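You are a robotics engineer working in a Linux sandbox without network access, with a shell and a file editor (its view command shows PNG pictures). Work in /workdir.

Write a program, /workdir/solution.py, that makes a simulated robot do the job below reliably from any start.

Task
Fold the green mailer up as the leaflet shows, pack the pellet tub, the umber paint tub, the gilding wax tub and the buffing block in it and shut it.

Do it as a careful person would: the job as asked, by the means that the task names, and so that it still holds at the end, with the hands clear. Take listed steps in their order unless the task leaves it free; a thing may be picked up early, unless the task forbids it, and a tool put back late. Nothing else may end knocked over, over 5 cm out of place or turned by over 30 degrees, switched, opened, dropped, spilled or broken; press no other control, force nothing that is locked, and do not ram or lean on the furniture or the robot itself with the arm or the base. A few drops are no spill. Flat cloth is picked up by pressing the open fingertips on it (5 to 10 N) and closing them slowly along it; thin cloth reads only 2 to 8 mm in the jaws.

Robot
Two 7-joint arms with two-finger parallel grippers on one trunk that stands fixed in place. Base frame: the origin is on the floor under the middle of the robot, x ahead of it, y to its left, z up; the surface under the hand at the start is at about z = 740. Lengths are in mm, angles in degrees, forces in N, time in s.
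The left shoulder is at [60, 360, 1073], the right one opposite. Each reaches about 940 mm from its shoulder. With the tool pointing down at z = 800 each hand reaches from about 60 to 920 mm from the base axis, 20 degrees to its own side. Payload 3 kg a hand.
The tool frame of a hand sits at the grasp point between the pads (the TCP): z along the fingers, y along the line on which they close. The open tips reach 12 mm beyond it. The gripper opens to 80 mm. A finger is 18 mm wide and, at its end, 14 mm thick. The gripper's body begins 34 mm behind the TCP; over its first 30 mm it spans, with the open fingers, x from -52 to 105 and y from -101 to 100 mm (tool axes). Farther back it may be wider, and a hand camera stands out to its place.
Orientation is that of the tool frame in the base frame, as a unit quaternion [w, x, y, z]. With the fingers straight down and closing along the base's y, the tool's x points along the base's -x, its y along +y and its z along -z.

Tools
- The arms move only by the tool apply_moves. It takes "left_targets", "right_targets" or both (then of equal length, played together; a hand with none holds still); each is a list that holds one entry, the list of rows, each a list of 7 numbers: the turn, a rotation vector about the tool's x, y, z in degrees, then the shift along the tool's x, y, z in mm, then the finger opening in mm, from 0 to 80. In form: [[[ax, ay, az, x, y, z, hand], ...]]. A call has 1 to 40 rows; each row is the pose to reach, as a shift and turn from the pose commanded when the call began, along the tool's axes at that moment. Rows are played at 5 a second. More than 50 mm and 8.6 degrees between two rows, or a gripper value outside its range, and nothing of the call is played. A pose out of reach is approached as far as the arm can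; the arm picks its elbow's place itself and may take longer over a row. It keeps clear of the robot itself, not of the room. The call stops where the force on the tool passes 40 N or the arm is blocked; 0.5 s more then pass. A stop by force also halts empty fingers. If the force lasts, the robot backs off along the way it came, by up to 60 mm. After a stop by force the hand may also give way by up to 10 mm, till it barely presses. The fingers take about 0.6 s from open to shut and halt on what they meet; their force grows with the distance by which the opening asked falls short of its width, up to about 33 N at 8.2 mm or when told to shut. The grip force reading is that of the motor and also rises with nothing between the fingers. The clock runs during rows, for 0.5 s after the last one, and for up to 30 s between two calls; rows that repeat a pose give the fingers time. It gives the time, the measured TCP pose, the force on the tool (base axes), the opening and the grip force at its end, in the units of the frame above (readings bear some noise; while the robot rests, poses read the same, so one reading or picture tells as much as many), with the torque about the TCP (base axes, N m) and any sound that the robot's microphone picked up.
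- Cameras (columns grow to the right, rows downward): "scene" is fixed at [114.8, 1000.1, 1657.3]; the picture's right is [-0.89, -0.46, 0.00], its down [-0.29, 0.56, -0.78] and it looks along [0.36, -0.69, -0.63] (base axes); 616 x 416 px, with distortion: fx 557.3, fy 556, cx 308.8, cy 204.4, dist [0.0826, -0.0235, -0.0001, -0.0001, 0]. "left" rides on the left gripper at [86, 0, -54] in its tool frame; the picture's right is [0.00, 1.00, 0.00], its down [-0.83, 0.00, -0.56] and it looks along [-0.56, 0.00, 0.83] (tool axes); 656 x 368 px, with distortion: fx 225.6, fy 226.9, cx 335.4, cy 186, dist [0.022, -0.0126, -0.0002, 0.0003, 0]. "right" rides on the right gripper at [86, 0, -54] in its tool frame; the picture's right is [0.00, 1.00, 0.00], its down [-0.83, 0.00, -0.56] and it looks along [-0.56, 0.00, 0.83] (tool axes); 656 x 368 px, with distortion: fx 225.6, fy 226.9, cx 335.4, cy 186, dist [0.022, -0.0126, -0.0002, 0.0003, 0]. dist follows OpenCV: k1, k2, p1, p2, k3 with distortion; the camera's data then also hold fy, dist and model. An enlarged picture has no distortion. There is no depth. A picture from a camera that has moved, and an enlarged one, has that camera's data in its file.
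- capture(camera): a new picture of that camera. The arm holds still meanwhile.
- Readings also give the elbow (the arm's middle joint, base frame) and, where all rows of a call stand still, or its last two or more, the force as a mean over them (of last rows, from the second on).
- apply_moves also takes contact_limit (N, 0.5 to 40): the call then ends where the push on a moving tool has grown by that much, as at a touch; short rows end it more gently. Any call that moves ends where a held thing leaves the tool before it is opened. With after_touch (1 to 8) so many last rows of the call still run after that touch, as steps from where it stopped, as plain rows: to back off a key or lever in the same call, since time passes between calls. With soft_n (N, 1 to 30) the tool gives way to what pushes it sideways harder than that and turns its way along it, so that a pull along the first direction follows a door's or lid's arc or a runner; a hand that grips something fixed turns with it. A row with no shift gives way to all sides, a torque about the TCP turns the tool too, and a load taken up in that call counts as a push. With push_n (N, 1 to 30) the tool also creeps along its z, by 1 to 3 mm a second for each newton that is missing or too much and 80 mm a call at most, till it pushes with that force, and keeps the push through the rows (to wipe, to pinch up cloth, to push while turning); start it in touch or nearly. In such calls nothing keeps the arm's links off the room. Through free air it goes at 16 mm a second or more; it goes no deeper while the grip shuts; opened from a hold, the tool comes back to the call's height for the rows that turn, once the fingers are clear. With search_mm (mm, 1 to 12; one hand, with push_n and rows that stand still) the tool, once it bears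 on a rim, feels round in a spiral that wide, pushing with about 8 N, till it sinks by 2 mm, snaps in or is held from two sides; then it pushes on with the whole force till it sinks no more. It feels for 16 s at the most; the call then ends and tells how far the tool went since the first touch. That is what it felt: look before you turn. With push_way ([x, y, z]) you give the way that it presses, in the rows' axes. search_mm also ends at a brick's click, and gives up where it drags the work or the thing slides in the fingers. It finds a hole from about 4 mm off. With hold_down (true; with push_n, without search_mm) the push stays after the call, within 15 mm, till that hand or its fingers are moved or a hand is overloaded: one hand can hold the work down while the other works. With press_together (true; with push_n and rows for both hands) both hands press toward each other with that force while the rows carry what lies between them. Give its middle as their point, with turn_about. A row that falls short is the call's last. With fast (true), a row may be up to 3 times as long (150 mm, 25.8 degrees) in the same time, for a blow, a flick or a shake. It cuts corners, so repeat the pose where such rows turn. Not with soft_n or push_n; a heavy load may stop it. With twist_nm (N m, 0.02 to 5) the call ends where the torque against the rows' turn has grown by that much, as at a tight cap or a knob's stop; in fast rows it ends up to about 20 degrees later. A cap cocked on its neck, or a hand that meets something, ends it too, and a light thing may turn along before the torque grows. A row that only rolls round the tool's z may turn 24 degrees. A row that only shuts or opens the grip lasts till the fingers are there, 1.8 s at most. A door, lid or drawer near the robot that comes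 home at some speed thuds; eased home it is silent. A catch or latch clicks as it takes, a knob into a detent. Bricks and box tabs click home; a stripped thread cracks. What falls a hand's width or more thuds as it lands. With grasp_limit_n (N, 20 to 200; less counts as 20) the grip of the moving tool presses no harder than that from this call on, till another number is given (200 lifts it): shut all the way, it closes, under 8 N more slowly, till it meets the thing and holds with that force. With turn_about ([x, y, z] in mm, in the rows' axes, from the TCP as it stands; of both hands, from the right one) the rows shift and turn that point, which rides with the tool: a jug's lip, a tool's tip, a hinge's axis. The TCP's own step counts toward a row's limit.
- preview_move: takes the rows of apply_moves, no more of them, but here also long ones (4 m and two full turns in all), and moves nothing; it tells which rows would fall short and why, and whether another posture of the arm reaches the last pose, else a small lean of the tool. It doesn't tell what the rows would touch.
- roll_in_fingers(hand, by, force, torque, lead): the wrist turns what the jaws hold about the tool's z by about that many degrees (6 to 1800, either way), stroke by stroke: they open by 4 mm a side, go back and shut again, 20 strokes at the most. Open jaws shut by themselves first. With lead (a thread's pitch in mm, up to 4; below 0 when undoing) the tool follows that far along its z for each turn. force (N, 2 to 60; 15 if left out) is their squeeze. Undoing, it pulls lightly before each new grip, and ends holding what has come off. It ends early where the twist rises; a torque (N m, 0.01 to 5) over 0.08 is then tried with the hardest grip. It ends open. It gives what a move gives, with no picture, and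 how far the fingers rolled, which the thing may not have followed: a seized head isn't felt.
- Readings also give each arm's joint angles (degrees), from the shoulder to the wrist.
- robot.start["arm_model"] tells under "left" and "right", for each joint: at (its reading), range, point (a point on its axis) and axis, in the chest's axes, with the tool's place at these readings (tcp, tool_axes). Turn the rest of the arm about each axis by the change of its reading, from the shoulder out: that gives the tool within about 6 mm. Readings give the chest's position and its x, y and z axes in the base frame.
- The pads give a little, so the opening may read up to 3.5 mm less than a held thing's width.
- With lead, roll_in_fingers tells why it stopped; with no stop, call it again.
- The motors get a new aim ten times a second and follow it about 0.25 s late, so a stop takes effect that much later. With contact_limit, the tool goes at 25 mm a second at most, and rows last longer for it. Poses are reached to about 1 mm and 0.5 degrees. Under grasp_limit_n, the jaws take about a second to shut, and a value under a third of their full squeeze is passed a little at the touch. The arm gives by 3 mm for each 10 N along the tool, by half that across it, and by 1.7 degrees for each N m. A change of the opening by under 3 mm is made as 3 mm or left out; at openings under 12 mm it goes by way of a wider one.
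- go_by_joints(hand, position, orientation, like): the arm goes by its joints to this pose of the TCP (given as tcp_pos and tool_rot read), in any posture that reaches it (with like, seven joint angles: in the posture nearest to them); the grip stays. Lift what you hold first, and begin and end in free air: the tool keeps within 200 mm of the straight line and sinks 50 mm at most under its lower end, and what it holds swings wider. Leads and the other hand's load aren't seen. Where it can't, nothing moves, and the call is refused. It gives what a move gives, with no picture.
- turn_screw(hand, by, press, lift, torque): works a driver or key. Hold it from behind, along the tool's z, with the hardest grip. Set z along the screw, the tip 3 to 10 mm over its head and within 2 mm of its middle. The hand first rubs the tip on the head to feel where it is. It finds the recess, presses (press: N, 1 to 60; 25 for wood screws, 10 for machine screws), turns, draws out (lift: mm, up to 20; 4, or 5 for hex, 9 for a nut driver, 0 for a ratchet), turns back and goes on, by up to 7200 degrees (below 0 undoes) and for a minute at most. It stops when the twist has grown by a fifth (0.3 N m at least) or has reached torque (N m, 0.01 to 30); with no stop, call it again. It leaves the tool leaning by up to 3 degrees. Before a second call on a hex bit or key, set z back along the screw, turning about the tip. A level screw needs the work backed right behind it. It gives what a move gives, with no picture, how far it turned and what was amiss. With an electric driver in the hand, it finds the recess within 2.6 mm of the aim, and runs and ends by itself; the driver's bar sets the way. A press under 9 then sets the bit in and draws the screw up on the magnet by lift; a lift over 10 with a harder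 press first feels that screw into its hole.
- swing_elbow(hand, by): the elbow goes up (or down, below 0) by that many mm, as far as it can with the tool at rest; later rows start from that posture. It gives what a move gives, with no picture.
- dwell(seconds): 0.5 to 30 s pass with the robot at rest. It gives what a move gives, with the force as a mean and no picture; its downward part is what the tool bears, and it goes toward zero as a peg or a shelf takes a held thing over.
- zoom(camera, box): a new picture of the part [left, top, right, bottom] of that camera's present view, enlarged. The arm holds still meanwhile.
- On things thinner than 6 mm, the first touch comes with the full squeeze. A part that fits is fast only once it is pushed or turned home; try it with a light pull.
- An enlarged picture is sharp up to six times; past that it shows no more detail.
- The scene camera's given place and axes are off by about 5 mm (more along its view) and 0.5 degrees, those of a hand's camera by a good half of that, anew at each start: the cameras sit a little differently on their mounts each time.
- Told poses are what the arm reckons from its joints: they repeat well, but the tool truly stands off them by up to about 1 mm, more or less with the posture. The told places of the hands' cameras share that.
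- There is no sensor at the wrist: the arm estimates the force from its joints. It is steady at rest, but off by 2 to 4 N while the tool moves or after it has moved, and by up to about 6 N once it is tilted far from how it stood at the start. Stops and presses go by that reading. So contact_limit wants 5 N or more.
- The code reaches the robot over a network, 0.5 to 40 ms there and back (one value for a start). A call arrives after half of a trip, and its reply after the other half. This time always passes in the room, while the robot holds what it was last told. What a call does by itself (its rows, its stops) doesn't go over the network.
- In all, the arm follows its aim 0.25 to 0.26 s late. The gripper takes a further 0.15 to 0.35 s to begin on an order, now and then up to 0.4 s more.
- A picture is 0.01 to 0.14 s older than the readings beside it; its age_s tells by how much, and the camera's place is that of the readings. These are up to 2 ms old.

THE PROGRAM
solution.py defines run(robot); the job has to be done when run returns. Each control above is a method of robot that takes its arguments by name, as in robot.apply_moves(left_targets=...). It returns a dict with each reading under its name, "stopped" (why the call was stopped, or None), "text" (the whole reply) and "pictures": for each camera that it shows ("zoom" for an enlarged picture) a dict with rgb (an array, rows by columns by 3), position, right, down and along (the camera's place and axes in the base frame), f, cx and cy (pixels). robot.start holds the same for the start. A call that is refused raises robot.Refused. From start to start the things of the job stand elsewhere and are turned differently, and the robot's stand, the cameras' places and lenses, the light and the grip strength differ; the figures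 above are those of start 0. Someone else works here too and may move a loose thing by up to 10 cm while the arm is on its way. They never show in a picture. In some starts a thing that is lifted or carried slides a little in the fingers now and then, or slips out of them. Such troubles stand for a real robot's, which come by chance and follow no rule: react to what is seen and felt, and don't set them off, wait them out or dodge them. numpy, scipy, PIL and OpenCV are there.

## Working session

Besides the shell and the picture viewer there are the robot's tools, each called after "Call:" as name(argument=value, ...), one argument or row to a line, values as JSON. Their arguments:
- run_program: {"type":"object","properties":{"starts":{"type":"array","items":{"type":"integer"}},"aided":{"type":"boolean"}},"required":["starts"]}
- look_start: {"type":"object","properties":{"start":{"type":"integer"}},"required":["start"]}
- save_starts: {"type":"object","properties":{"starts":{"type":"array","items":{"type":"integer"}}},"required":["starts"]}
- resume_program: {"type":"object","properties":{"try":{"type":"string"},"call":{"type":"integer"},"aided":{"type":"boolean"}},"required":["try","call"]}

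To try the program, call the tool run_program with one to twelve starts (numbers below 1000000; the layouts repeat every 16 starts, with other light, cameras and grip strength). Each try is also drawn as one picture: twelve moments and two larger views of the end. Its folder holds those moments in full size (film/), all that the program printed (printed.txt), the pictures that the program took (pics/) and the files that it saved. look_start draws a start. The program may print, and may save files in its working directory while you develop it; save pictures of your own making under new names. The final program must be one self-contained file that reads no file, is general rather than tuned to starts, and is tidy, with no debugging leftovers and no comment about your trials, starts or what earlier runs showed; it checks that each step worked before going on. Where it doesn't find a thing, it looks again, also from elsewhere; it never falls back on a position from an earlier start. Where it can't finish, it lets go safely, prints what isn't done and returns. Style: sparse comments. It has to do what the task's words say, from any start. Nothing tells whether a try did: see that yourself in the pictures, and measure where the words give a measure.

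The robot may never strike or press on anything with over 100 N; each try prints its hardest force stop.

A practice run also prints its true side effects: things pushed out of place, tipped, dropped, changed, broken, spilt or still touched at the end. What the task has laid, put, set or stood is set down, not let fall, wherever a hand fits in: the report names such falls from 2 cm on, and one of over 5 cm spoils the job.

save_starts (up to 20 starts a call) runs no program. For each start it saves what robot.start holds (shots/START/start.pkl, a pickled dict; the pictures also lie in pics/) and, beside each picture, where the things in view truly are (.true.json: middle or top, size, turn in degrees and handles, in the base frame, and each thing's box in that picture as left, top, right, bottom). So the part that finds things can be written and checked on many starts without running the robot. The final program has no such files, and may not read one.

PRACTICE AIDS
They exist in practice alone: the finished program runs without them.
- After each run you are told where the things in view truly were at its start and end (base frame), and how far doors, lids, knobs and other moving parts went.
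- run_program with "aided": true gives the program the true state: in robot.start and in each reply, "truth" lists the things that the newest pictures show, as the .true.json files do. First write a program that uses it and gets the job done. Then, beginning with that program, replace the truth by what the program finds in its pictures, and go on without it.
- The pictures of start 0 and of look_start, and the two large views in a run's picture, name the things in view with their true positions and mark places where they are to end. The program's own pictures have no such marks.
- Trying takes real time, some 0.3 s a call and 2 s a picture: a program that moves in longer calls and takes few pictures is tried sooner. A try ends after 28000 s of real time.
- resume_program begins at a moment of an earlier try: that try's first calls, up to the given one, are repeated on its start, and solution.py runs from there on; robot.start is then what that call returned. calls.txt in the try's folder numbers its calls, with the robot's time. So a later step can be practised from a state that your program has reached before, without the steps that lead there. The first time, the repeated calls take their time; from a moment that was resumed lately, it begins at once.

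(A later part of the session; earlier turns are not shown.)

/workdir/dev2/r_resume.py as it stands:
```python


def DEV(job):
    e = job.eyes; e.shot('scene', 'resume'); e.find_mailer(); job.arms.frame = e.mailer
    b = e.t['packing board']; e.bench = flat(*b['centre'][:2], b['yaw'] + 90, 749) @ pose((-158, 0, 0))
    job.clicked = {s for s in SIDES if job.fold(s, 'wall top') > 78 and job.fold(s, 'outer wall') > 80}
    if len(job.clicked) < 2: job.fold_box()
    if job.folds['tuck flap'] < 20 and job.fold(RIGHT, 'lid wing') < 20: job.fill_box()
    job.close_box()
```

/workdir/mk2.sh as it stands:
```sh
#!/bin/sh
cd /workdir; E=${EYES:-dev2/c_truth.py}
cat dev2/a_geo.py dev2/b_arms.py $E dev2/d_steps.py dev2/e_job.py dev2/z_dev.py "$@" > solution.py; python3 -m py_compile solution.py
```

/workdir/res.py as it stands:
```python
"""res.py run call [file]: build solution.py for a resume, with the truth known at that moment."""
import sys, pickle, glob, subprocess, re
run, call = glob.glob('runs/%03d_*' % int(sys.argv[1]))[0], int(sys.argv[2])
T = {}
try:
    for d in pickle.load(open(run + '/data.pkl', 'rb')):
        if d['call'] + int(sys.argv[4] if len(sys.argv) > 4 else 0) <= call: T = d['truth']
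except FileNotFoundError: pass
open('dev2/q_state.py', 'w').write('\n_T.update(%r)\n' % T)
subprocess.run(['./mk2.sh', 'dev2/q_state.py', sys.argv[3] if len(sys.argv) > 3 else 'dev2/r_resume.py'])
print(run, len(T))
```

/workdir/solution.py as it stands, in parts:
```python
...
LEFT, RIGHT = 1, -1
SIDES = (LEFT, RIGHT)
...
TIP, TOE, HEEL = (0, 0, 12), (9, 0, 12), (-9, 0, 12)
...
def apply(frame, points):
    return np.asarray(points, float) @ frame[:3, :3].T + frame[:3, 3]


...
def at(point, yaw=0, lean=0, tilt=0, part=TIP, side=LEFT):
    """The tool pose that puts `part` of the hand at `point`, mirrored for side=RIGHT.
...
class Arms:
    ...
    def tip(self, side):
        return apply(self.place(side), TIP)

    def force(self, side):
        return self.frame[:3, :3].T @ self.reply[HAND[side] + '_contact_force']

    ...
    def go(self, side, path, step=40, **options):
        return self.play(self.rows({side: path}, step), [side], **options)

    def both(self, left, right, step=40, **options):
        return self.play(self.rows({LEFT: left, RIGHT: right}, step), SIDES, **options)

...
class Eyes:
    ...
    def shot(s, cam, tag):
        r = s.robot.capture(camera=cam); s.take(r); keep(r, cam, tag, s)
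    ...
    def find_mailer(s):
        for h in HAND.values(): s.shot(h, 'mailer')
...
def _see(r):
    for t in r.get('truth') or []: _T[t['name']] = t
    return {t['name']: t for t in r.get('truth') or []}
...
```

```bash
cd /workdir && sed -n '136,146p' runs/065_start9/log.txt | cut -c1-200; sed -n '469,472p' runs/065_start9/solution.py 2>/dev/null; cat > dev2/x1.py <<'E'

def DEV(job):
    a, e = job.arms, job.eyes; e.find_mailer(); a.frame = e.mailer
    def show(tag):
        _see(a.reply); m = _T['green mailer']
        print(tag, 'FW %.1f' % _T['green mailer front wall']['now'], np.round(apply(np.linalg.inv(a.frame), m['centre']), 1), m['tilt'], *['%s %s' % (np.round(a.tip(s), 1), np.round(a.force(s))) for s in SIDES], a.reply['stopped'] or '')
    hold = lambda z, x=26: at((x, 20, z), 180, 20, part=TOE)
    push = lambda x, z, lean: at((x, -25, z), 0, lean, part=HEEL)
    a.both([(at((20, 60, 150), -130), 80), hold(20)], [(at((-126, -170, 200)), 0)])
    a.go(LEFT, [hold(2), hold(-4.5, 24), hold(-4.5, 24)], step=3)
    a.go(RIGHT, [push(-126, 70, 20), push(-126, 10, 20)])
    a.go(RIGHT, [push(-126, -22, 20), push(-112, -22, 20)], step=8); show('in')
    e.shot('right', 'x'); e.shot('scene', 'x')
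    for x, z, l in ((-109, -22, 20), (-109, -18, 21), (-109, -14, 23), (-109, -10, 25), (-108.5, -7, 26), (-108, -4, 27), (-107, 0, 29), (-106.5, 4, 30), (-106, 8, 32), (-104, 16, 35)):
        a.go(RIGHT, [push(x, z, l)]); show((x, z))
        if z == -10: e.shot('right', 'x')
E
python3 - <<'E'
s=open('/workdir/res.py').read()
s=s.replace("glob.glob('runs/%03d_*' % int(sys.argv[1]))[0]","glob.glob('runs/%s*' % sys.argv[1])[0]")
open('/workdir/res.py','w').write(s)
E
python3 res.py 065_start9 50 dev2/x1.py
```

```text
166 let_go:336 M[4,1,1] y0 r[-55,-64,34]F[0,2,0]w44
167 let_go:337 M[4,1,1] y0 r[-62,-64,104]F[0,2,-1]w44
168 look:684 M[4,1,1] y0 LFE=86 LWT=1 l[-58,178,329]F[1,1,0]w80 r[-56,-184,328]F[0,2,-1]w80
171 pinch_front_wall:328 M[5,-1,2] y0 r[-55,-64,34]F[0,1,1]w3
172 roll_side_wall:471 M[5,-2,2] y-1 LOW=56 l[-3,193,73]F[0,2,1]w50  >> stopped in row 15 (left hand): the force on the tool passed its limit at 40 N
173 roll_side_wall:471 M[2,-1,3] y-1 t1 LIW=3 LOW=58 LWT=4 l[-4,189,76]F[1,5,6]w50 r[-58,-62,36]F[2,-5,0]w3
174 roll_side_wall:472 M[0,3,3] y0 t1 LFE=89 LOW=86 l[-5,143,93]F[1,2,-1]w50
175 roll_side_wall:473 M[0,3,3] y0 t1 LBE=90 LIW=10 LOW=90 LWT=81 l[-6,79,61]F[0,2,3]w50
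176 roll_side_wall:474 M[0,3,3] y0 t1 LIW=41 LWT=99 l[-6,87,20]F[2,-2,4]w50
177 roll_side_wall:475 M[0,3,3] y0 t1 LIW=61 l[-5,91,19]F[2,-1,2]w25
178 click_side_wall:482 M[2,0,3] y-1 t1 LIW=108 LWT=72 l[-2,96,20]F[-2,3,6]w9
    inside = lambda y, z, width=50: (at((-5, y, z), part=(0, -width / 2, 12), side=side), width)
    first = np.clip(angle - 10, 25, 60)
    arms.go(side, [(shifted(push(first), 0, 50 * side, 60), 50), shifted(push(first), y=35 * side), push(first)])
    arms.go(side, [push(a) for a in np.linspace(first, 88, 5)], step=20)
runs/065_start9 23
```

Call:
resume_program(
  try="runs/065_start9",
  call=50,
  aided=true,
)

```text
start 9: the program ran to its end; ended at 81 s after 19 calls; force stops 0; side effects: kit box is still touched; kit box front is still touched; picture: runs/066_start9/film.png
truly, at the start (base frame, mm): green mailer middle [548.0, 164.0, 750.0], turned -89.0 degrees; pellet tub middle [699.0, 447.0, 764.0], turned -168.0 degrees; green mailer inside top [552.0, 164.0, 752.0], turned -89.0 degrees; umber paint tub middle [690.0, -82.0, 762.0], turned 137.0 degrees; gilding wax tub middle [480.0, -99.0, 760.0], turned 167.0 degrees; buffing block middle [696.0, -161.0, 760.0], turned -86.0 degrees; green mailer left outer wall middle [545.0, 291.0, 750.0], turned to 0.0 degrees (shut 90.0, open 0.0); green mailer left front ear middle [458.0, 283.0, 750.0], turned to -0.0 degrees (shut 90.0, open 0.0); green mailer left wall top middle [544.0, 324.0, 750.0], turned to -0.0 degrees (shut 90.0, open 0.0); green mailer left inner wall middle [543.0, 355.0, 750.0], turned to -0.0 degrees (shut 90.0, open 0.0); green mailer front wall middle [460.0, 162.0, 750.0], turned to 0.0 degrees (shut 90.0, open 0.0); green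 mailer left back ear middle [632.0, 287.0, 750.0], turned to 0.0 degrees (shut 90.0, open 0.0); green mailer right inner wall middle [552.0, -28.0, 750.0], turned to -0.0 degrees (shut 90.0, open 0.0); green mailer back wall middle [636.0, 166.0, 750.0], turned to -0.0 degrees (shut 90.0, open 0.0); packing board middle [639.0, 166.0, 744.0], turned -89.0 degrees; green mailer right wall top middle [551.0, 4.0, 750.0], turned to -0.0 degrees (shut 90.0, open 0.0)
truly, at the end (base frame, mm): green mailer middle [486.0, 162.0, 753.0], turned -88.0 degrees; pellet tub middle [700.0, 483.0, 764.0], turned -169.0 degrees; green mailer inside top [490.0, 162.0, 754.0], turned -88.0 degrees; gilding wax tub middle [445.0, -98.0, 760.0], turned 167.0 degrees; buffing block middle [696.0, -161.0, 760.0], turned -86.0 degrees; green mailer front wall middle [400.0, 159.0, 765.0], turned to 19.4 degrees (shut 90.0, open 0.0); green mailer back wall middle [574.0, 164.0, 750.0], turned to 2.1 degrees (shut 90.0, open 0.0); green mailer right front ear middle [405.0, 38.0, 765.0], turned to 0.1 degrees (shut 90.0, open 0.0); green mailer left outer wall middle [482.0, 289.0, 753.0], turned to 0.4 degrees (shut 90.0, open 0.0); green mailer left back ear middle [569.0, 285.0, 750.0], turned to 0.0 degrees (shut 90.0, open 0.0); packing board middle [639.0, 166.0, 744.0], turned -89.0 degrees; green mailer left wall top middle [481.0, 322.0, 753.0], turned to 0.0 degrees (shut 90.0, open 0.0); green mailer left front ear middle [398.0, 280.0, 765.0], turned to 0.0 degrees (shut 90.0, open 0.0); green mailer right outer wall middle [490.0, 34.0, 753.0], turned to 0.4 degrees (shut 90.0, open 0.0); green mailer lid middle [661.0, 167.0, 751.0], turned to 0.0 degrees (shut 90.0,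 open 0.0); green mailer right back ear middle [576.0, 43.0, 750.0], turned to 0.0 degrees (shut 90.0, open 0.0)
truly, parts that move: green mailer left outer wall turns from 90 (shut) to 0 (open) degrees: 0 at the start, 0 to 0.4 on the way, 0.4 at the end; green mailer left front ear turns from 90 (shut) to 0 (open) degrees: -0 at the start, -0 to -0 on the way, 0 at the end; green mailer left wall top turns from 90 (shut) to 0 (open) degrees: -0 at the start, -0 to -0 on the way, 0 at the end; green mailer left inner wall turns from 90 (shut) to 0 (open) degrees: -0 at the start, -0 to -0 on the way, 0 at the end; green mailer front wall turns from 90 (shut) to 0 (open) degrees: 0 at the start, 0 to 19.5 on the way, 19.4 at the end; green mailer left back ear turns from 90 (shut) to 0 (open) degrees: 0 at the start, 0 to 0 on the way, 0 at the end; green mailer right inner wall turns from 90 (shut) to 0 (open) degrees: -0 at the start, -0 to -0 on the way, 0 at the end; green mailer back wall turns from 90 (shut) to 0 (open) degrees: -0 at the start, -0 to 2.1 on the way, 2.1 at the end
in FW 0.0 [-0.  0.  1.] 0 [17.4 20.1  5.4] [-1.  2. 17.] [-121.4  -25.9  -24.5] [-2. -1. -1.] 
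(-109, -22) FW 0.0 [-0.  0.  1.] 0 [17.4 20.1  5.4] [-1.  2. 18.] [-118.6  -26.1  -24.4] [-1.  0.  0.] 
(-109, -18) FW 1.4 [-0. -1.  1.] 0 [17.4 20.1  5.4] [-1.  2. 18.] [-118.7  -26.1  -20.4] [-2.  0. -1.] 
(-109, -14) FW 2.7 [-0. -1.  1.] 0 [17.4 20.1  5.4] [-0.  2. 18.] [-118.9  -25.1  -17.5] [-3. -1. -1.] 
(-109, -10) FW 3.2 [-0. -1.  1.] 0 [17.5 20.   5.4] [-0.  2. 17.] [-119.   -25.6  -13.8] [-0.  1. -3.] 
(-108.5, -7) FW 5.6 [-0. -1.  1.] 0 [17.5 20.   5.4] [-0.  2. 17.] [-118.6  -25.4  -11. ] [-2.  1. -3.] 
(-108, -4) FW 8.2 [-0. -1.  1.] 0 [17.7 19.9  5.5] [-1.  2. 17.] [-117.7  -25.8   -8.3] [-3. -2. -4.] 
(-107, 0) FW 11.3 [ 1. -1.  2.] 0 [18.1 20.   5.7] [ 1.  1. 16.] [-116.5  -25.5   -4.5] [-5. -1. -3.] 
(-106.5, 4) FW 12.9 [ 1. -1.  2.] 1 [18.2 19.9  6. ] [ 2.  1. 16.] [-115.9  -25.8   -1. ] [-4. -3. -4.] 
(-106, 8) FW 13.9 [ 1. -1.  3.] 1 [18.2 19.9  6.2] [ 0.  1. 18.] [-115.3  -25.4    3. ] [-4. -0. -5.] 
(-104, 16) FW 19.5 [ 1. -1.  4.] 2 [18.5 19.8  6.6] [ 0. -0. 19.] [-112.4  -25.8   10.8] [-1.  2. -8.] 
DONE
```

```bash
cd /workdir && cat mk2.sh && wc -l dev2/*.py && cat dev2/a_geo.py dev2/b_arms.py
```

```text
#!/bin/sh
cd /workdir; E=${EYES:-dev2/c_truth.py}
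cat dev2/a_geo.py dev2/b_arms.py $E dev2/d_steps.py dev2/e_job.py dev2/z_dev.py "$@" > solution.py; python3 -m py_compile solution.py
   97 dev2/a_geo.py
  132 dev2/b_arms.py
   45 dev2/c_truth.py
  330 dev2/d_steps.py
  312 dev2/e_job.py
   41 dev2/probe.py
    2 dev2/q_state.py
    9 dev2/r_resume.py
   16 dev2/x1.py
   15 dev2/x2.py
   45 dev2/z_dev.py
 1044 total
"""Folds the green mailer, packs the three tubs and the block in it and shuts it.

Places are given in the mailer's frame: the origin lies on the board under the middle of
the mailer's floor, x points to the lid, y to the left and z up (mm and degrees).
"""
import re

import cv2
import numpy as np
from scipy.optimize import least_squares
from scipy.spatial.transform import Rotation

LEFT, RIGHT = 1, -1
SIDES = (LEFT, RIGHT)
HAND = {LEFT: 'left', RIGHT: 'right'}
X, Y, Z = np.eye(3)
DOWN = np.diag([-1.0, 1.0, -1.0])

# The end of the fingers in the tool frame: its middle, its camera-side edge, its far edge.
TIP, TOE, HEEL = (0, 0, 12), (9, 0, 12), (-9, 0, 12)


class Snag(Exception):
    """A move was stopped or fell short."""


class Unfinished(Exception):
    """A step could not be done."""


def turn(axis, degrees):
    return cv2.Rodrigues(np.asarray(axis, float) * np.radians(degrees))[0]


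def pose(point=(0, 0, 0), rotation=np.eye(3)):
    result = np.eye(4)
    result[:3, :3], result[:3, 3] = rotation, point
    return result


def flat(x, y, angle, z=0.0):
    return pose((x, y, z), turn(Z, angle))


def heading(frame):
    return np.degrees(np.arctan2(frame[1, 0], frame[0, 0]))


def wrap(angle, period=360):
    return (angle + period / 2) % period - period / 2


def way(angle):
    return np.array([np.cos(np.radians(angle)), np.sin(np.radians(angle))])


def apply(frame, points):
    return np.asarray(points, float) @ frame[:3, :3].T + frame[:3, 3]


def shifted(place, x=0, y=0, z=0):
    return pose((x, y, z)) @ place


def hinge(point, axis, degrees):
    rotation = turn(axis, degrees)
    return pose(point - rotation @ point, rotation)


def at(point, yaw=0, lean=0, tilt=0, part=TIP, side=LEFT):
    """The tool pose that puts `part` of the hand at `point`, mirrored for side=RIGHT.

    At yaw 0 the camera is toward -x. The hand leans toward its camera and tilts toward its y.
    """
    mirror = np.array([1, side, 1])
    rotation = turn(Z, side * yaw) @ DOWN @ turn(Y, -lean) @ turn(X, side * tilt)
    return pose(mirror * point - rotation @ (mirror * part), rotation)


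def apart(a, b):
    angle = np.linalg.norm(cv2.Rodrigues(a[:3, :3].T @ b[:3, :3])[0])
    return np.linalg.norm(a[:3, 3] - b[:3, 3]), np.degrees(angle)


def swing_and_yaw(side, place):
    axis = np.cross(-Z, place[:3, 2])
    sine = np.linalg.norm(axis)
    swing = axis / max(sine, 1e-9) * np.arctan2(sine, -place[2, 2])
    x = Rotation.from_rotvec(-swing).apply(place[:3, 0])
    middle = -45 * side
    return np.append(np.degrees(swing[:2]), wrap(np.degrees(np.arctan2(-x[1], -x[0])) - middle) + middle)


def between(side, a, b, share):
    """A pose between two others, turning the way round that the wrist's range allows."""
    sx, sy, yaw = swing_and_yaw(side, a) * (1 - share) + swing_and_yaw(side, b) * share
    return pose(a[:3, 3] * (1 - share) + b[:3, 3] * share, turn((sx, sy, 0), 1) @ turn(Z, yaw) @ DOWN)


class Arms:
    """Plays paths given in `frame`. A waypoint is a pose or (pose, opening); None keeps the pose."""

    def __init__(self, robot):
        self.robot, self.reply = robot, robot.start
        self.frame = np.eye(4)
        self.sent = {side: self.measured(side) for side in SIDES}
        self.goal = {side: (self.sent[side], min(80.0, self.opening(side))) for side in SIDES}
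        self.trail = []
        self.heard = ''

    def measured(self, side):
        w, x, y, z = self.reply[HAND[side] + '_tool_rot']
        return pose(self.reply[HAND[side] + '_tcp_pos'], Rotation.from_quat([x, y, z, w]).as_matrix())

    def place(self, side):
        return np.linalg.inv(self.frame) @ self.measured(side)

    def tip(self, side):
        return apply(self.place(side), TIP)

    def force(self, side):
        return self.frame[:3, :3].T @ self.reply[HAND[side] + '_contact_force']

    def opening(self, side):
        return float(self.reply[HAND[side] + '_grip_width'])

    def dwell(self, seconds):
        self.reply = self.robot.dwell(seconds=seconds)

    def go(self, side, path, step=40, **options):
        return self.play(self.rows({side: path}, step), [side], **options)

    def both(self, left, right, step=40, **options):
        return self.play(self.rows({LEFT: left, RIGHT: right}, step), SIDES, **options)

    def pair(self, side, own, other, **options):
        return self.both(*((own, other) if side == LEFT else (other, own)), **options)

    def grip(self, side, opening, **options):
        return self.go(side, [(None, opening)] * 3, **options)

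    def rows(self, paths, step):
        rows, last = [], dict(self.goal)
        for index in range(max(map(len, paths.values()))):
            aim, count = dict(last), 1
            for side, path in paths.items():
                if index < len(path):
                    place, opening = path[index] if isinstance(path[index], tuple) else (path[index], last[side][1])
                    aim[side] = (last[side][0] if place is None else self.frame @ place, opening)
                marks = [between(side, last[side][0], aim[side][0], k / 6) for k in range(7)]
                length, angle = 6 * np.max([apart(a, b) for a, b in zip(marks, marks[1:])], axis=0)
                count = max(count, int(np.ceil(max(length / step, angle / 8) - 1e-6)))
            for k in range(1, count + 1):
                rows.append({side: (between(side, last[side][0], aim[side][0], k / count), aim[side][1])
                             for side in SIDES})
            last = aim
        return rows

    def send(self, rows, sides, options):
        targets = {}
        for side in sides:
            inverse, lines = np.linalg.inv(self.sent[side]), []
            for row in rows:
                move = inverse @ row[side][0]
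                angles = Rotation.from_matrix(move[:3, :3]).as_rotvec(degrees=True)
                lines.append([float(v) for v in (*angles, *move[:3, 3], row[side][1])])
            targets[HAND[side] + '_targets'] = [lines]
        try:
            self.reply = self.robot.apply_moves(**targets, **options)
        except self.robot.Refused as refusal:
            raise Snag(str(refusal))
        self.heard += ' '.join(re.findall(r'heard:(.*)', self.reply['text']))

    def play(self, rows, sides, slack=8, **options):
        """Returns why a touch or a lost load ended the path. A first stop by force is tried again."""
        persist = True
        while rows:
            batch, before = rows[:40], self.goal
            self.send(batch, sides, options)
            why, text = self.reply['stopped'], self.reply['text']
            row = re.search(r'stopped in row (\d+)', text)
            done = min(int(row.group(1)), len(batch)) if why and row else len(batch)
            self.trail += [before] + batch[:done - 1]
            self.goal = batch[done - 1]
            forced = bool(why) and ('passed its limit' in why or 'blocked' in why)
            for side in SIDES:
                short = HAND[side] + ' hand out of reach' in text and self.lag(side) > 1
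                if forced or (side in sides and (why or short)):
                    self.sent[side] = self.measured(side)
                elif side in sides:
                    self.sent[side] = self.goal[side][0]
                if short and self.lag(side) > slack:
                    raise Snag('the %s hand cannot get there' % HAND[side])
            if why and not forced:
                self.goal = {side: (self.sent[side], self.goal[side][1]) for side in SIDES}
                return why
            rows = rows[done:]
            if forced:
                if not persist:
                    raise Snag(why)
                persist, sides = False, SIDES
                rows = self.lead_in(self.goal, 4) + rows
            elif rows:
                rows = self.lead_in(rows[0], 45) + rows[1:]

    def lag(self, side):
        return max(apart(self.measured(side), self.goal[side][0]))

    def lead_in(self, row, step):
        gaps = np.array([apart(self.sent[side], row[side][0]) for side in SIDES])
        count = max(1, int(np.ceil(max(gaps[:, 0].max() / step, gaps[:, 1].max() / 8.2))))
        return [{side: (between(side, self.sent[side], row[side][0], k / count), row[side][1]) for side in SIDES}
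                for k in range(1, count + 1)]

    def mark(self):
        """From here on the hands can leave by opening and going up."""
        self.trail = []

    def back_out(self):
        rows, self.trail = self.trail[::-1], []
        try:
            if rows:
                self.play(self.lead_in(rows[0], 10) + rows[1:], SIDES)
        except Snag:
            pass
        self.goal = {side: (self.sent[side], self.goal[side][1]) for side in SIDES}
        self.both(*[[(None, max(40.0, self.goal[side][1]))] * 4 for side in SIDES])
        self.both(*[[shifted(self.place(side), z=np.clip(240 - self.tip(side)[2], 0, 120))] for side in SIDES])
        self.mark()
```

```bash
cd /workdir && cat dev2/d_steps.py
```

```text
def stand_by(side, x=-60):
    return at((x, 180, 330), -90, side=side)


def drag_blank(arms, start, centres, angles):
    """Cages the blank by two opposite inside corners and leads it through the given poses.

    Returns how far the board's top lies above the frame's origin.
    """
    corners = [(76 * sx, 159 * sy) for sx in (1, -1) for sy in SIDES]
    azimuth = lambda corner, angle: wrap(angle + np.degrees(np.arctan2(corner[1], corner[0])))
    fits = lambda corner: np.cumprod([20 <= azimuth(corner, angle) <= 160 for angle in angles]).sum()
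    x, y = max(corners, key=lambda corner: (fits(corner), corner[0]))
    frames = [start] + [flat(*centre, angle) for centre, angle in zip(centres, angles)][:fits((x, y))]

    def finger(side, frame, z, slack=0):
        point = side * np.array([x + slack * np.sign(x), y + slack * np.sign(y)])
        return frame @ at((*point, z), -90 * side * np.sign(y))

    arms.both(*[[(finger(side, start, 150, 9), 0), finger(side, start, 14, 9)] for side in SIDES])
    floor = {}
    for side in SIDES:
        touched = arms.go(side, [finger(side, start, -4, 9)], step=2, contact_limit=7)
        floor[side] = arms.tip(side)[2] + arms.force(side)[2] / 20 if touched else 0.0
        arms.go(side, [finger(side, start, floor[side] + 0.3, 9)])
    arms.mark()
    arms.both(*[[finger(side, frame, floor[side] + 0.3) for frame in frames] for side in SIDES], step=9)
    arms.mark()
    arms.both(*[[finger(side, frames[-1], floor[side] + 1, 4), finger(side, frames[-1], 120, 4)] for side in SIDES])
    return np.mean(list(floor.values()))


def raise_front_wall(arms):
    """The wall overhangs the table's edge, so a finger gets under it."""
    hold = lambda z: at((26, 20, z), 180, 20, part=TOE)
    push = lambda x, z, lean: at((x, -15, z), 0, lean, part=HEEL)
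    arc = lambda angle: push(*((-59, 1.5) + 48 * way(180 - angle) + 1.5 * way(270 - angle)), min(29 + angle / 3, 40))
    arms.both([(at((20, 60, 150), -130), 80), hold(20)], [(at((-126, -170, 200)), 0)])
    arms.go(LEFT, [hold(-4.5)] * 3, step=3)
    arms.mark()
    arms.go(RIGHT, [push(-126, 70, 20), push(-126, 10, 20)])
    arms.go(RIGHT, [push(-126, -22, 20), push(-109, -22, 20), push(-109, -10, 25)], step=8)
    arms.go(RIGHT, [arc(a) for a in (*range(0, 131, 10), 131, 131)], step=10)
    arms.dwell(8)
    arms.go(RIGHT, [arc(100), arc(70), push(-105, 55, 35), push(-110, 110, 15)], step=25)
    arms.mark()
    arms.both([shifted(hold(130), 34)], [at((-110, -150, 200))])


def pinch_front_wall(arms, side, y, lean=24, z=36):
    spot = lambda x, height: at((x, y, height), -90 * side, lean)
    arms.go(side, [(spot(-68, 100), 60), spot(-68, z), spot(-62, z)] + [(spot(-59, z), 0)] * 6, grasp_limit_n=200)
    if not 0.5 < arms.opening(side) < 9:
        raise Snag('the front wall is not between the fingers')
    arms.mark()
    return spot(-59, z)


def let_go(arms, side, held):
    arms.grip(side, 44)
    arms.go(side, [shifted(held, -7, 0, 70)])
    arms.mark()


def slide_box(arms, goal):
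    held = pinch_front_wall(arms, RIGHT, -30, 10)
    arms.go(RIGHT, [goal @ held] * 2, step=15)
    arms.grip(RIGHT, 44)
    arms.go(RIGHT, [goal @ shifted(held, -7, 0, 70)])


def hook(x, y, z):
    return at((x, y, z), tilt=58, part=(9, 40, -12))


def hook_at(angle, y=82.5):
    x, z = (59, 1.5) + 186 * way(angle) + 1.5 * way(angle - 90)
    return hook(x, y, z)


def raise_back_wall(arms, angle):
    """One hand hooks under the tuck flap and swings lid and wall up; the other holds the blank down."""
    arms.go(LEFT, [(at((200, 200, 260), tilt=20), 80)])
    if angle < 25:
        held = pinch_front_wall(arms, RIGHT, 50, 10, 32)
        rolled = lambda by: hinge((0, -149, 0), X, by) @ held
        arms.go(LEFT, [hook(250, 170, 70)])
        arms.go(RIGHT, [rolled(18)], step=25)
        arms.go(LEFT, [hook(247, 140, 51), hook(247, 76, 51)], step=30)
        arms.both([hook(247, 76, 51), hook(241, 83, 51)], [rolled(14), held, held], step=12)
        let_go(arms, RIGHT, held)
        arms.go(RIGHT, [(at((0, -15, 85)), 80), at((0, -15, 18))])
        arms.both([hook_at(15.5)], [at((0, -15, -3))] * 3, step=5)
        arms.go(LEFT, [hook_at(a) for a in np.linspace(20, 92, 13)], step=15)
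        angle = 42
        arms.go(LEFT, [hook_at(a) for a in (80, 60, angle)], step=25)
        arms.go(RIGHT, [at((0, -15, 80)), at((-20, -120, 90), 20)])
    else:
        angle -= 10
        arms.go(LEFT, [hook_at(angle, 170), hook_at(angle)])
    arms.go(RIGHT, [(at((0, -197, 80), 90), 70), at((0, -197, 14), 90)])
    arms.go(RIGHT, [at((0, -197, -4), 90)] * 3, step=5)
    arms.mark()
    arms.go(LEFT, [hook_at(a) for a in np.linspace(angle, 138, 18)], step=15)
    arms.dwell(10)
    arms.go(LEFT, [hook_at(a) for a in (115, 100, 80, 62)] + [hook_at(58, 170)], step=25)
    arms.mark()
    arms.both([at((80, 240, 280), -30)], [at((0, -197, 120), 90)])


def fold_ears(arms, side, back_wall):
    """The other hand has the front wall."""
    def finger(end, angle):
        wall = back_wall + 6 if end > 0 else 90
        x, y = (59 + 35 / np.tan(np.radians(wall)), 95) + 42 * way(90 + angle) + 11.5 * way(angle)
        if end < 0:
            return at((-x, y, 31), part=(0, -47, 12), side=side)
        share = np.clip(angle / 90, 0, 1)
        return at((x, y, 35), -50 * (1 - share), 25 - 13 * share, part=(0, -47, 12), side=side)

    for end in (-1, 1):
        outside = shifted(finger(end, -10), y=35 * side)
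        arms.go(side, [(shifted(outside, z=70), 80), outside, finger(end, -10)])
        arms.go(side, [finger(end, a) for a in (*range(0, 91, 15), 102, 114, 126, 138)], step=15)
        arms.dwell(6)
        arms.go(side, [finger(end, a) for a in (110, 85, 60)] + [shifted(finger(end, 60), 0, 30 * side, 70)], step=25)
        arms.mark()


def on_side_wall(angle, reach, off=1.5):
    return (-5, *((98, 1.5) + reach * way(angle) + off * way(angle - 90)))


def raise_side_wall(arms, side, held):
    """Rolling the box against the pinned panel sets the crease, so that a finger fits under the panel."""
    pin = lambda y, z: at((-5, y, z), tilt=20, part=(0, 14, 12), side=side)
    rolled = lambda by: hinge((0, 98 * side, 1.5), -side * X, by) @ held
    arms.go(side, [(pin(203, 70), 0), pin(203, 14)])
    arms.go(side, [pin(203, -3)] * 3, step=5)
    arms.go(-side, [rolled(a) for a in np.linspace(5, 42, 9)], step=20, slack=20)
    arms.dwell(4)
    arms.go(-side, [rolled(29)], step=20)
    arms.go(side, [pin(203, 25), pin(259, 50)])
    arms.go(-side, [rolled(a) for a in (22, 15, 8, 3, 0)], step=20)
    arms.mark()
    under = lambda point, tilt=44: at(point, tilt=tilt, part=(0, 40, -3), side=side)
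    arc = lambda angle, reach=118: under(on_side_wall(angle, reach), np.interp(angle, (15, 90), (44, 15)))
    arms.go(side, [(under((-5, 250, 60)), 80), under((-5, 240, 26)), arc(12)], step=25)
    arms.go(side, [arc(a) for a in np.linspace(21, 90, 9)], step=20)
    arms.dwell(4)
    arms.go(side, [arc(70), arc(50), arc(38), arc(38, 170), shifted(arc(38, 170), z=70)], step=25)
    arms.mark()


def level_hand(y, z, lean, part):
    return at((0, y, z), 90, lean, part=part)


LEVEL_APPROACH = [at((-50, 240, 220)), at((-10, 220, 150), 90, -40)]


def on_ears(z, y=101):
    return level_hand(y, z, -78, (-9, 0, 3))


def hold_ears(arms):
    """The left hand lies level on the two left ears and draws them together, which rights both end walls."""
    arms.go(LEFT, [(place, 76) for place in LEVEL_APPROACH] + [on_ears(85, 150), on_ears(70)])
    path, opening = [], 76
    for width, z in ((62, 59.5), (50, 57), (40, 54.5), (40, 51)):
        path += [(on_ears(z), opening)] * 3 + [(on_ears(z), width)] * 3
        opening = width
    arms.go(LEFT, path + [(on_ears(54), 46)] * 4)
    arms.mark()


def leave_level(arms):
    here = arms.place(LEFT)
    arms.go(LEFT, [shifted(here, z=14), shifted(here, 0, 60, 25)] + LEVEL_APPROACH[::-1], step=30)
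    arms.mark()


def roll_side_wall(arms, side, angle):
    """Stands the wall up, rolls the inner wall over the ears and squeezes the two together."""
    def push(a):
        return at(on_side_wall(a, 100, 3), tilt=np.interp(a, (30, 90), (30, 10)), part=(0, -39, 12), side=side)

    def over(a):
        y, z = (96, 58) + 42 * way(90 + a) + 3.5 * way(a)
        part = (0, np.interp(a, (60, 90), (-39, -25)), 12)
        return at((-5, y, z), tilt=10 * (1 - a / 90), part=part, side=side)

    inside = lambda y, z, width=50: (at((-5, y, z), part=(0, -width / 2, 12), side=side), width)
    first = np.clip(angle - 10, 25, 60)
    arms.go(side, [(shifted(push(first), 0, 50 * side, 60), 50), shifted(push(first), y=35 * side), push(first)])
    arms.go(side, [push(a) for a in np.linspace(first, 88, 5)], step=20)
    arms.go(side, [over(a) for a in range(15, 91, 15)], step=15)
    arms.go(side, [inside(55, 50), inside(56, 40), inside(60, 30), inside(62, 21)], step=8)
    arms.go(side, [inside(70, 19, 34)] * 2 + [inside(80, 19, 22)] * 2, step=8)


def click_side_wall(arms, side):
    """The fingers squeeze the doubled wall and push it down until both tabs have clicked."""
    astride = lambda z, width: (at((-2, 95, z), side=side), width)
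    for squeeze in (5, 0):
        arms.go(side, [astride(19, 20)] * 2 + [astride(19, squeeze)] * 7, step=8, grasp_limit_n=200)
        arms.go(side, [astride(z, squeeze) for z in np.repeat((15, 12, 9, 19), 3)], step=10)
        arms.go(side, [astride(19, 20)] * 3)
        arms.go(side, [astride(z, 20) for z in (22, 22, 17, 14, 11, 11, 11, 22)], step=8)
        if arms.heard.count('click') >= 2:
            return True
    return False


def fold_wing(arms, side, tuck_x):
    """The other hand steadies the upright lid by the tuck flap."""
    grasp = lambda x, z: at((x, 50, z), -90, 20, side=-side)

    def finger(angle):
        x, y = (61, 87) + 38 * way(90 + angle) + 11.5 * way(angle)
        return at((x, y, 130), -45 * (1 - np.clip(angle / 90, 0, 1)), 15, part=(0, -47, 12), side=side)

    arms.go(-side, [(grasp(tuck_x, 260), 60), grasp(tuck_x, 201)] + [(grasp(59.5, 201), 0)] * 6, grasp_limit_n=200)
    if not 0.5 < arms.opening(-side) < 9:
        raise Snag('the tuck flap is not between the fingers')
    arms.mark()
    outside = shifted(finger(-12), y=40 * side)
    arms.go(side, [(shifted(outside, -90, 20 * side, 30), 80), shifted(outside, z=30), outside, finger(-12)])
    arms.go(side, [finger(a) for a in (7, 26, 45, 60, 75, 90, 102, 114, 125, 135, 145, 153, 160)], step=15)
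    arms.dwell(6)
    arms.go(side, [finger(135), finger(105), finger(75), shifted(finger(75), -20, 50 * side, 20)], step=25)
    arms.mark()
    arms.grip(-side, 50)
    arms.go(-side, [grasp(59.5, 265)])


def on_lid(slope, reach=114.4, off=0.0):
    """(x, z) of a point of the lid, which stands `slope` degrees open; by default the tuck flap's hinge."""
    return (59, 59.5) + reach * way(180 - slope) + off * way(90 - slope)


def on_tuck(slope, fold, reach, off=1.5):
    return on_lid(slope) + reach * way(180 - slope + fold) + off * way(90 - slope + fold)


def across(point, tilt, part=TIP, side=LEFT):
    """The fingers close along x; the hand tilts toward the front."""
    return at((point[0], 0, point[1]), -90, 0, -tilt, part, side)


def hold_box(arms):
    spot = lambda z, y=92.5: level_hand(y, z, -85, HEEL)
    arms.go(LEFT, [(place, 70) for place in LEVEL_APPROACH] + [spot(90, 150), spot(72)])
    arms.go(LEFT, [spot(56.5)] * 3, step=4)
    if arms.tip(LEFT)[2] < 67.5:
        raise Snag('the hand missed the top of the wall')
    arms.mark()


def crease_tuck(arms, tuck_x):
    """A pinch starts the fold; the palm then presses the flap's edge down."""
    def pinch(share):
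        tilt = 36 * share
        return across(on_lid(90 + 8 * share) + 21 * way(90 + tilt) - (0, 2.5 * share), tilt, side=RIGHT)

    def palm(slope, fold, z=0):
        part = (0, -np.interp(fold, (20, 60), (25, 38)), -34)
        return across(on_tuck(slope, fold, 52, 0) + (0, z), np.interp(fold, (25, 80, 115), (4, 14, 33)), part, RIGHT)

    over = shifted(pinch(0), tuck_x - 59)
    arms.go(RIGHT, [(shifted(over, z=60), 56), over] + [(pinch(0), 0)] * 5, grasp_limit_n=200)
    if not 0.5 < arms.opening(RIGHT) < 9:
        raise Snag('the tuck flap is not between the fingers')
    arms.go(RIGHT, [pinch(share) for share in (0.25, 0.5, 0.75, 1)])
    arms.dwell(3)
    arms.go(RIGHT, [across(on_lid(92) + 21 * way(114), 24, side=RIGHT)])
    arms.grip(RIGHT, 80)
    arms.go(RIGHT, [palm(90, 24, 12), palm(90, 24)])
    arms.mark()
    arms.go(RIGHT, [palm(np.interp(fold, (35, 112), (89, 85)), fold) for fold in np.linspace(35, 112, 10)], step=10)
    arms.dwell(6)
    arms.go(RIGHT, [palm(85, 95), palm(85, 80), palm(87, 62), palm(88, 55, 20), palm(88, 55, 70)], step=15)
    arms.mark()


def lower_lid(arms):
    """Bends the lid down once, so that it stays about half shut."""
    def finger(slope):
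        x, z = on_lid(slope, 92, 1.5)
        return at((x, 0, z), part=TOE)

    arms.go(RIGHT, [(shifted(finger(108), z=110), 60), finger(108)])
    arms.go(RIGHT, [finger(slope) for slope in (*range(98, 7, -10), 4)], step=18)
    arms.dwell(4)
    arms.go(RIGHT, [finger(15), finger(30), finger(45), finger(60), at((-20, -120, 260))], step=25)
    arms.mark()


def cap(slope, x=0, z=0):
    """The shut left fingers stand behind the back wall while the palm keeps the lid at `slope`."""
    tilt = 0.42 * slope - 1
    up, front, normal = way(90 - tilt), way(180 - tilt), way(90 - slope)
    tip = np.zeros(2)
    for _ in range(4):
        reach = np.clip((61 - tip[1]) / up[1], 0, 36)
        tip[0] = 61.5 + max(-14 * front[0], -(14 + reach / 3) * front[0] - reach * up[0])
        tip[1] += (1.5 - (tip + 46 * up + 98 * front - (59, 59.5)) @ normal) / normal[1]
    return across(tip + (x - 6, z), -tilt)


def shut_lid(arms):
    """The right hand keeps the tuck flap folded under while the left palm brings the lid down."""
    push = lambda point: at((point[0], -10, point[1]), 0, 45, part=HEEL)
    arms.both([(at((70, 40, 220), -90), 0), cap(40, 14, 50), cap(40, 12)], [(at((-110, -120, 220), 0, 20), 60)])
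    arms.mark()
    arms.both([cap(33)], [push((-115, 160)), push(on_tuck(34, 15, 33))])
    arms.go(RIGHT, [push(on_tuck(34, fold, 33)) for fold in (40, 55, 68, 80, 92, 104, 116, 116)], step=6)
    steps = ((27, 117, 31), (27, 117, 31), (22, 116, 26), (22, 116, 26), (18, 113, 20), (18, 113, 20))
    arms.both([cap(slope) for slope, _, _ in steps], [push(on_tuck(*step)) for step in steps], step=5)
    arms.go(RIGHT, [push((-70, 80)), push((-110, 85))], step=10)
    for slope in (12, 6, 0, -4):
        arms.go(LEFT, [cap(slope, 2)] * 2, step=4)
        if slope > 0 and arms.force(LEFT)[2] > 16:
            break
    else:
        arms.dwell(4)
    arms.mark()
    arms.both([cap(0, 6, 12), cap(0, 30, 130)], [push((-120, 110)), at((-110, -120, 220), 0, 20)], step=25)
```

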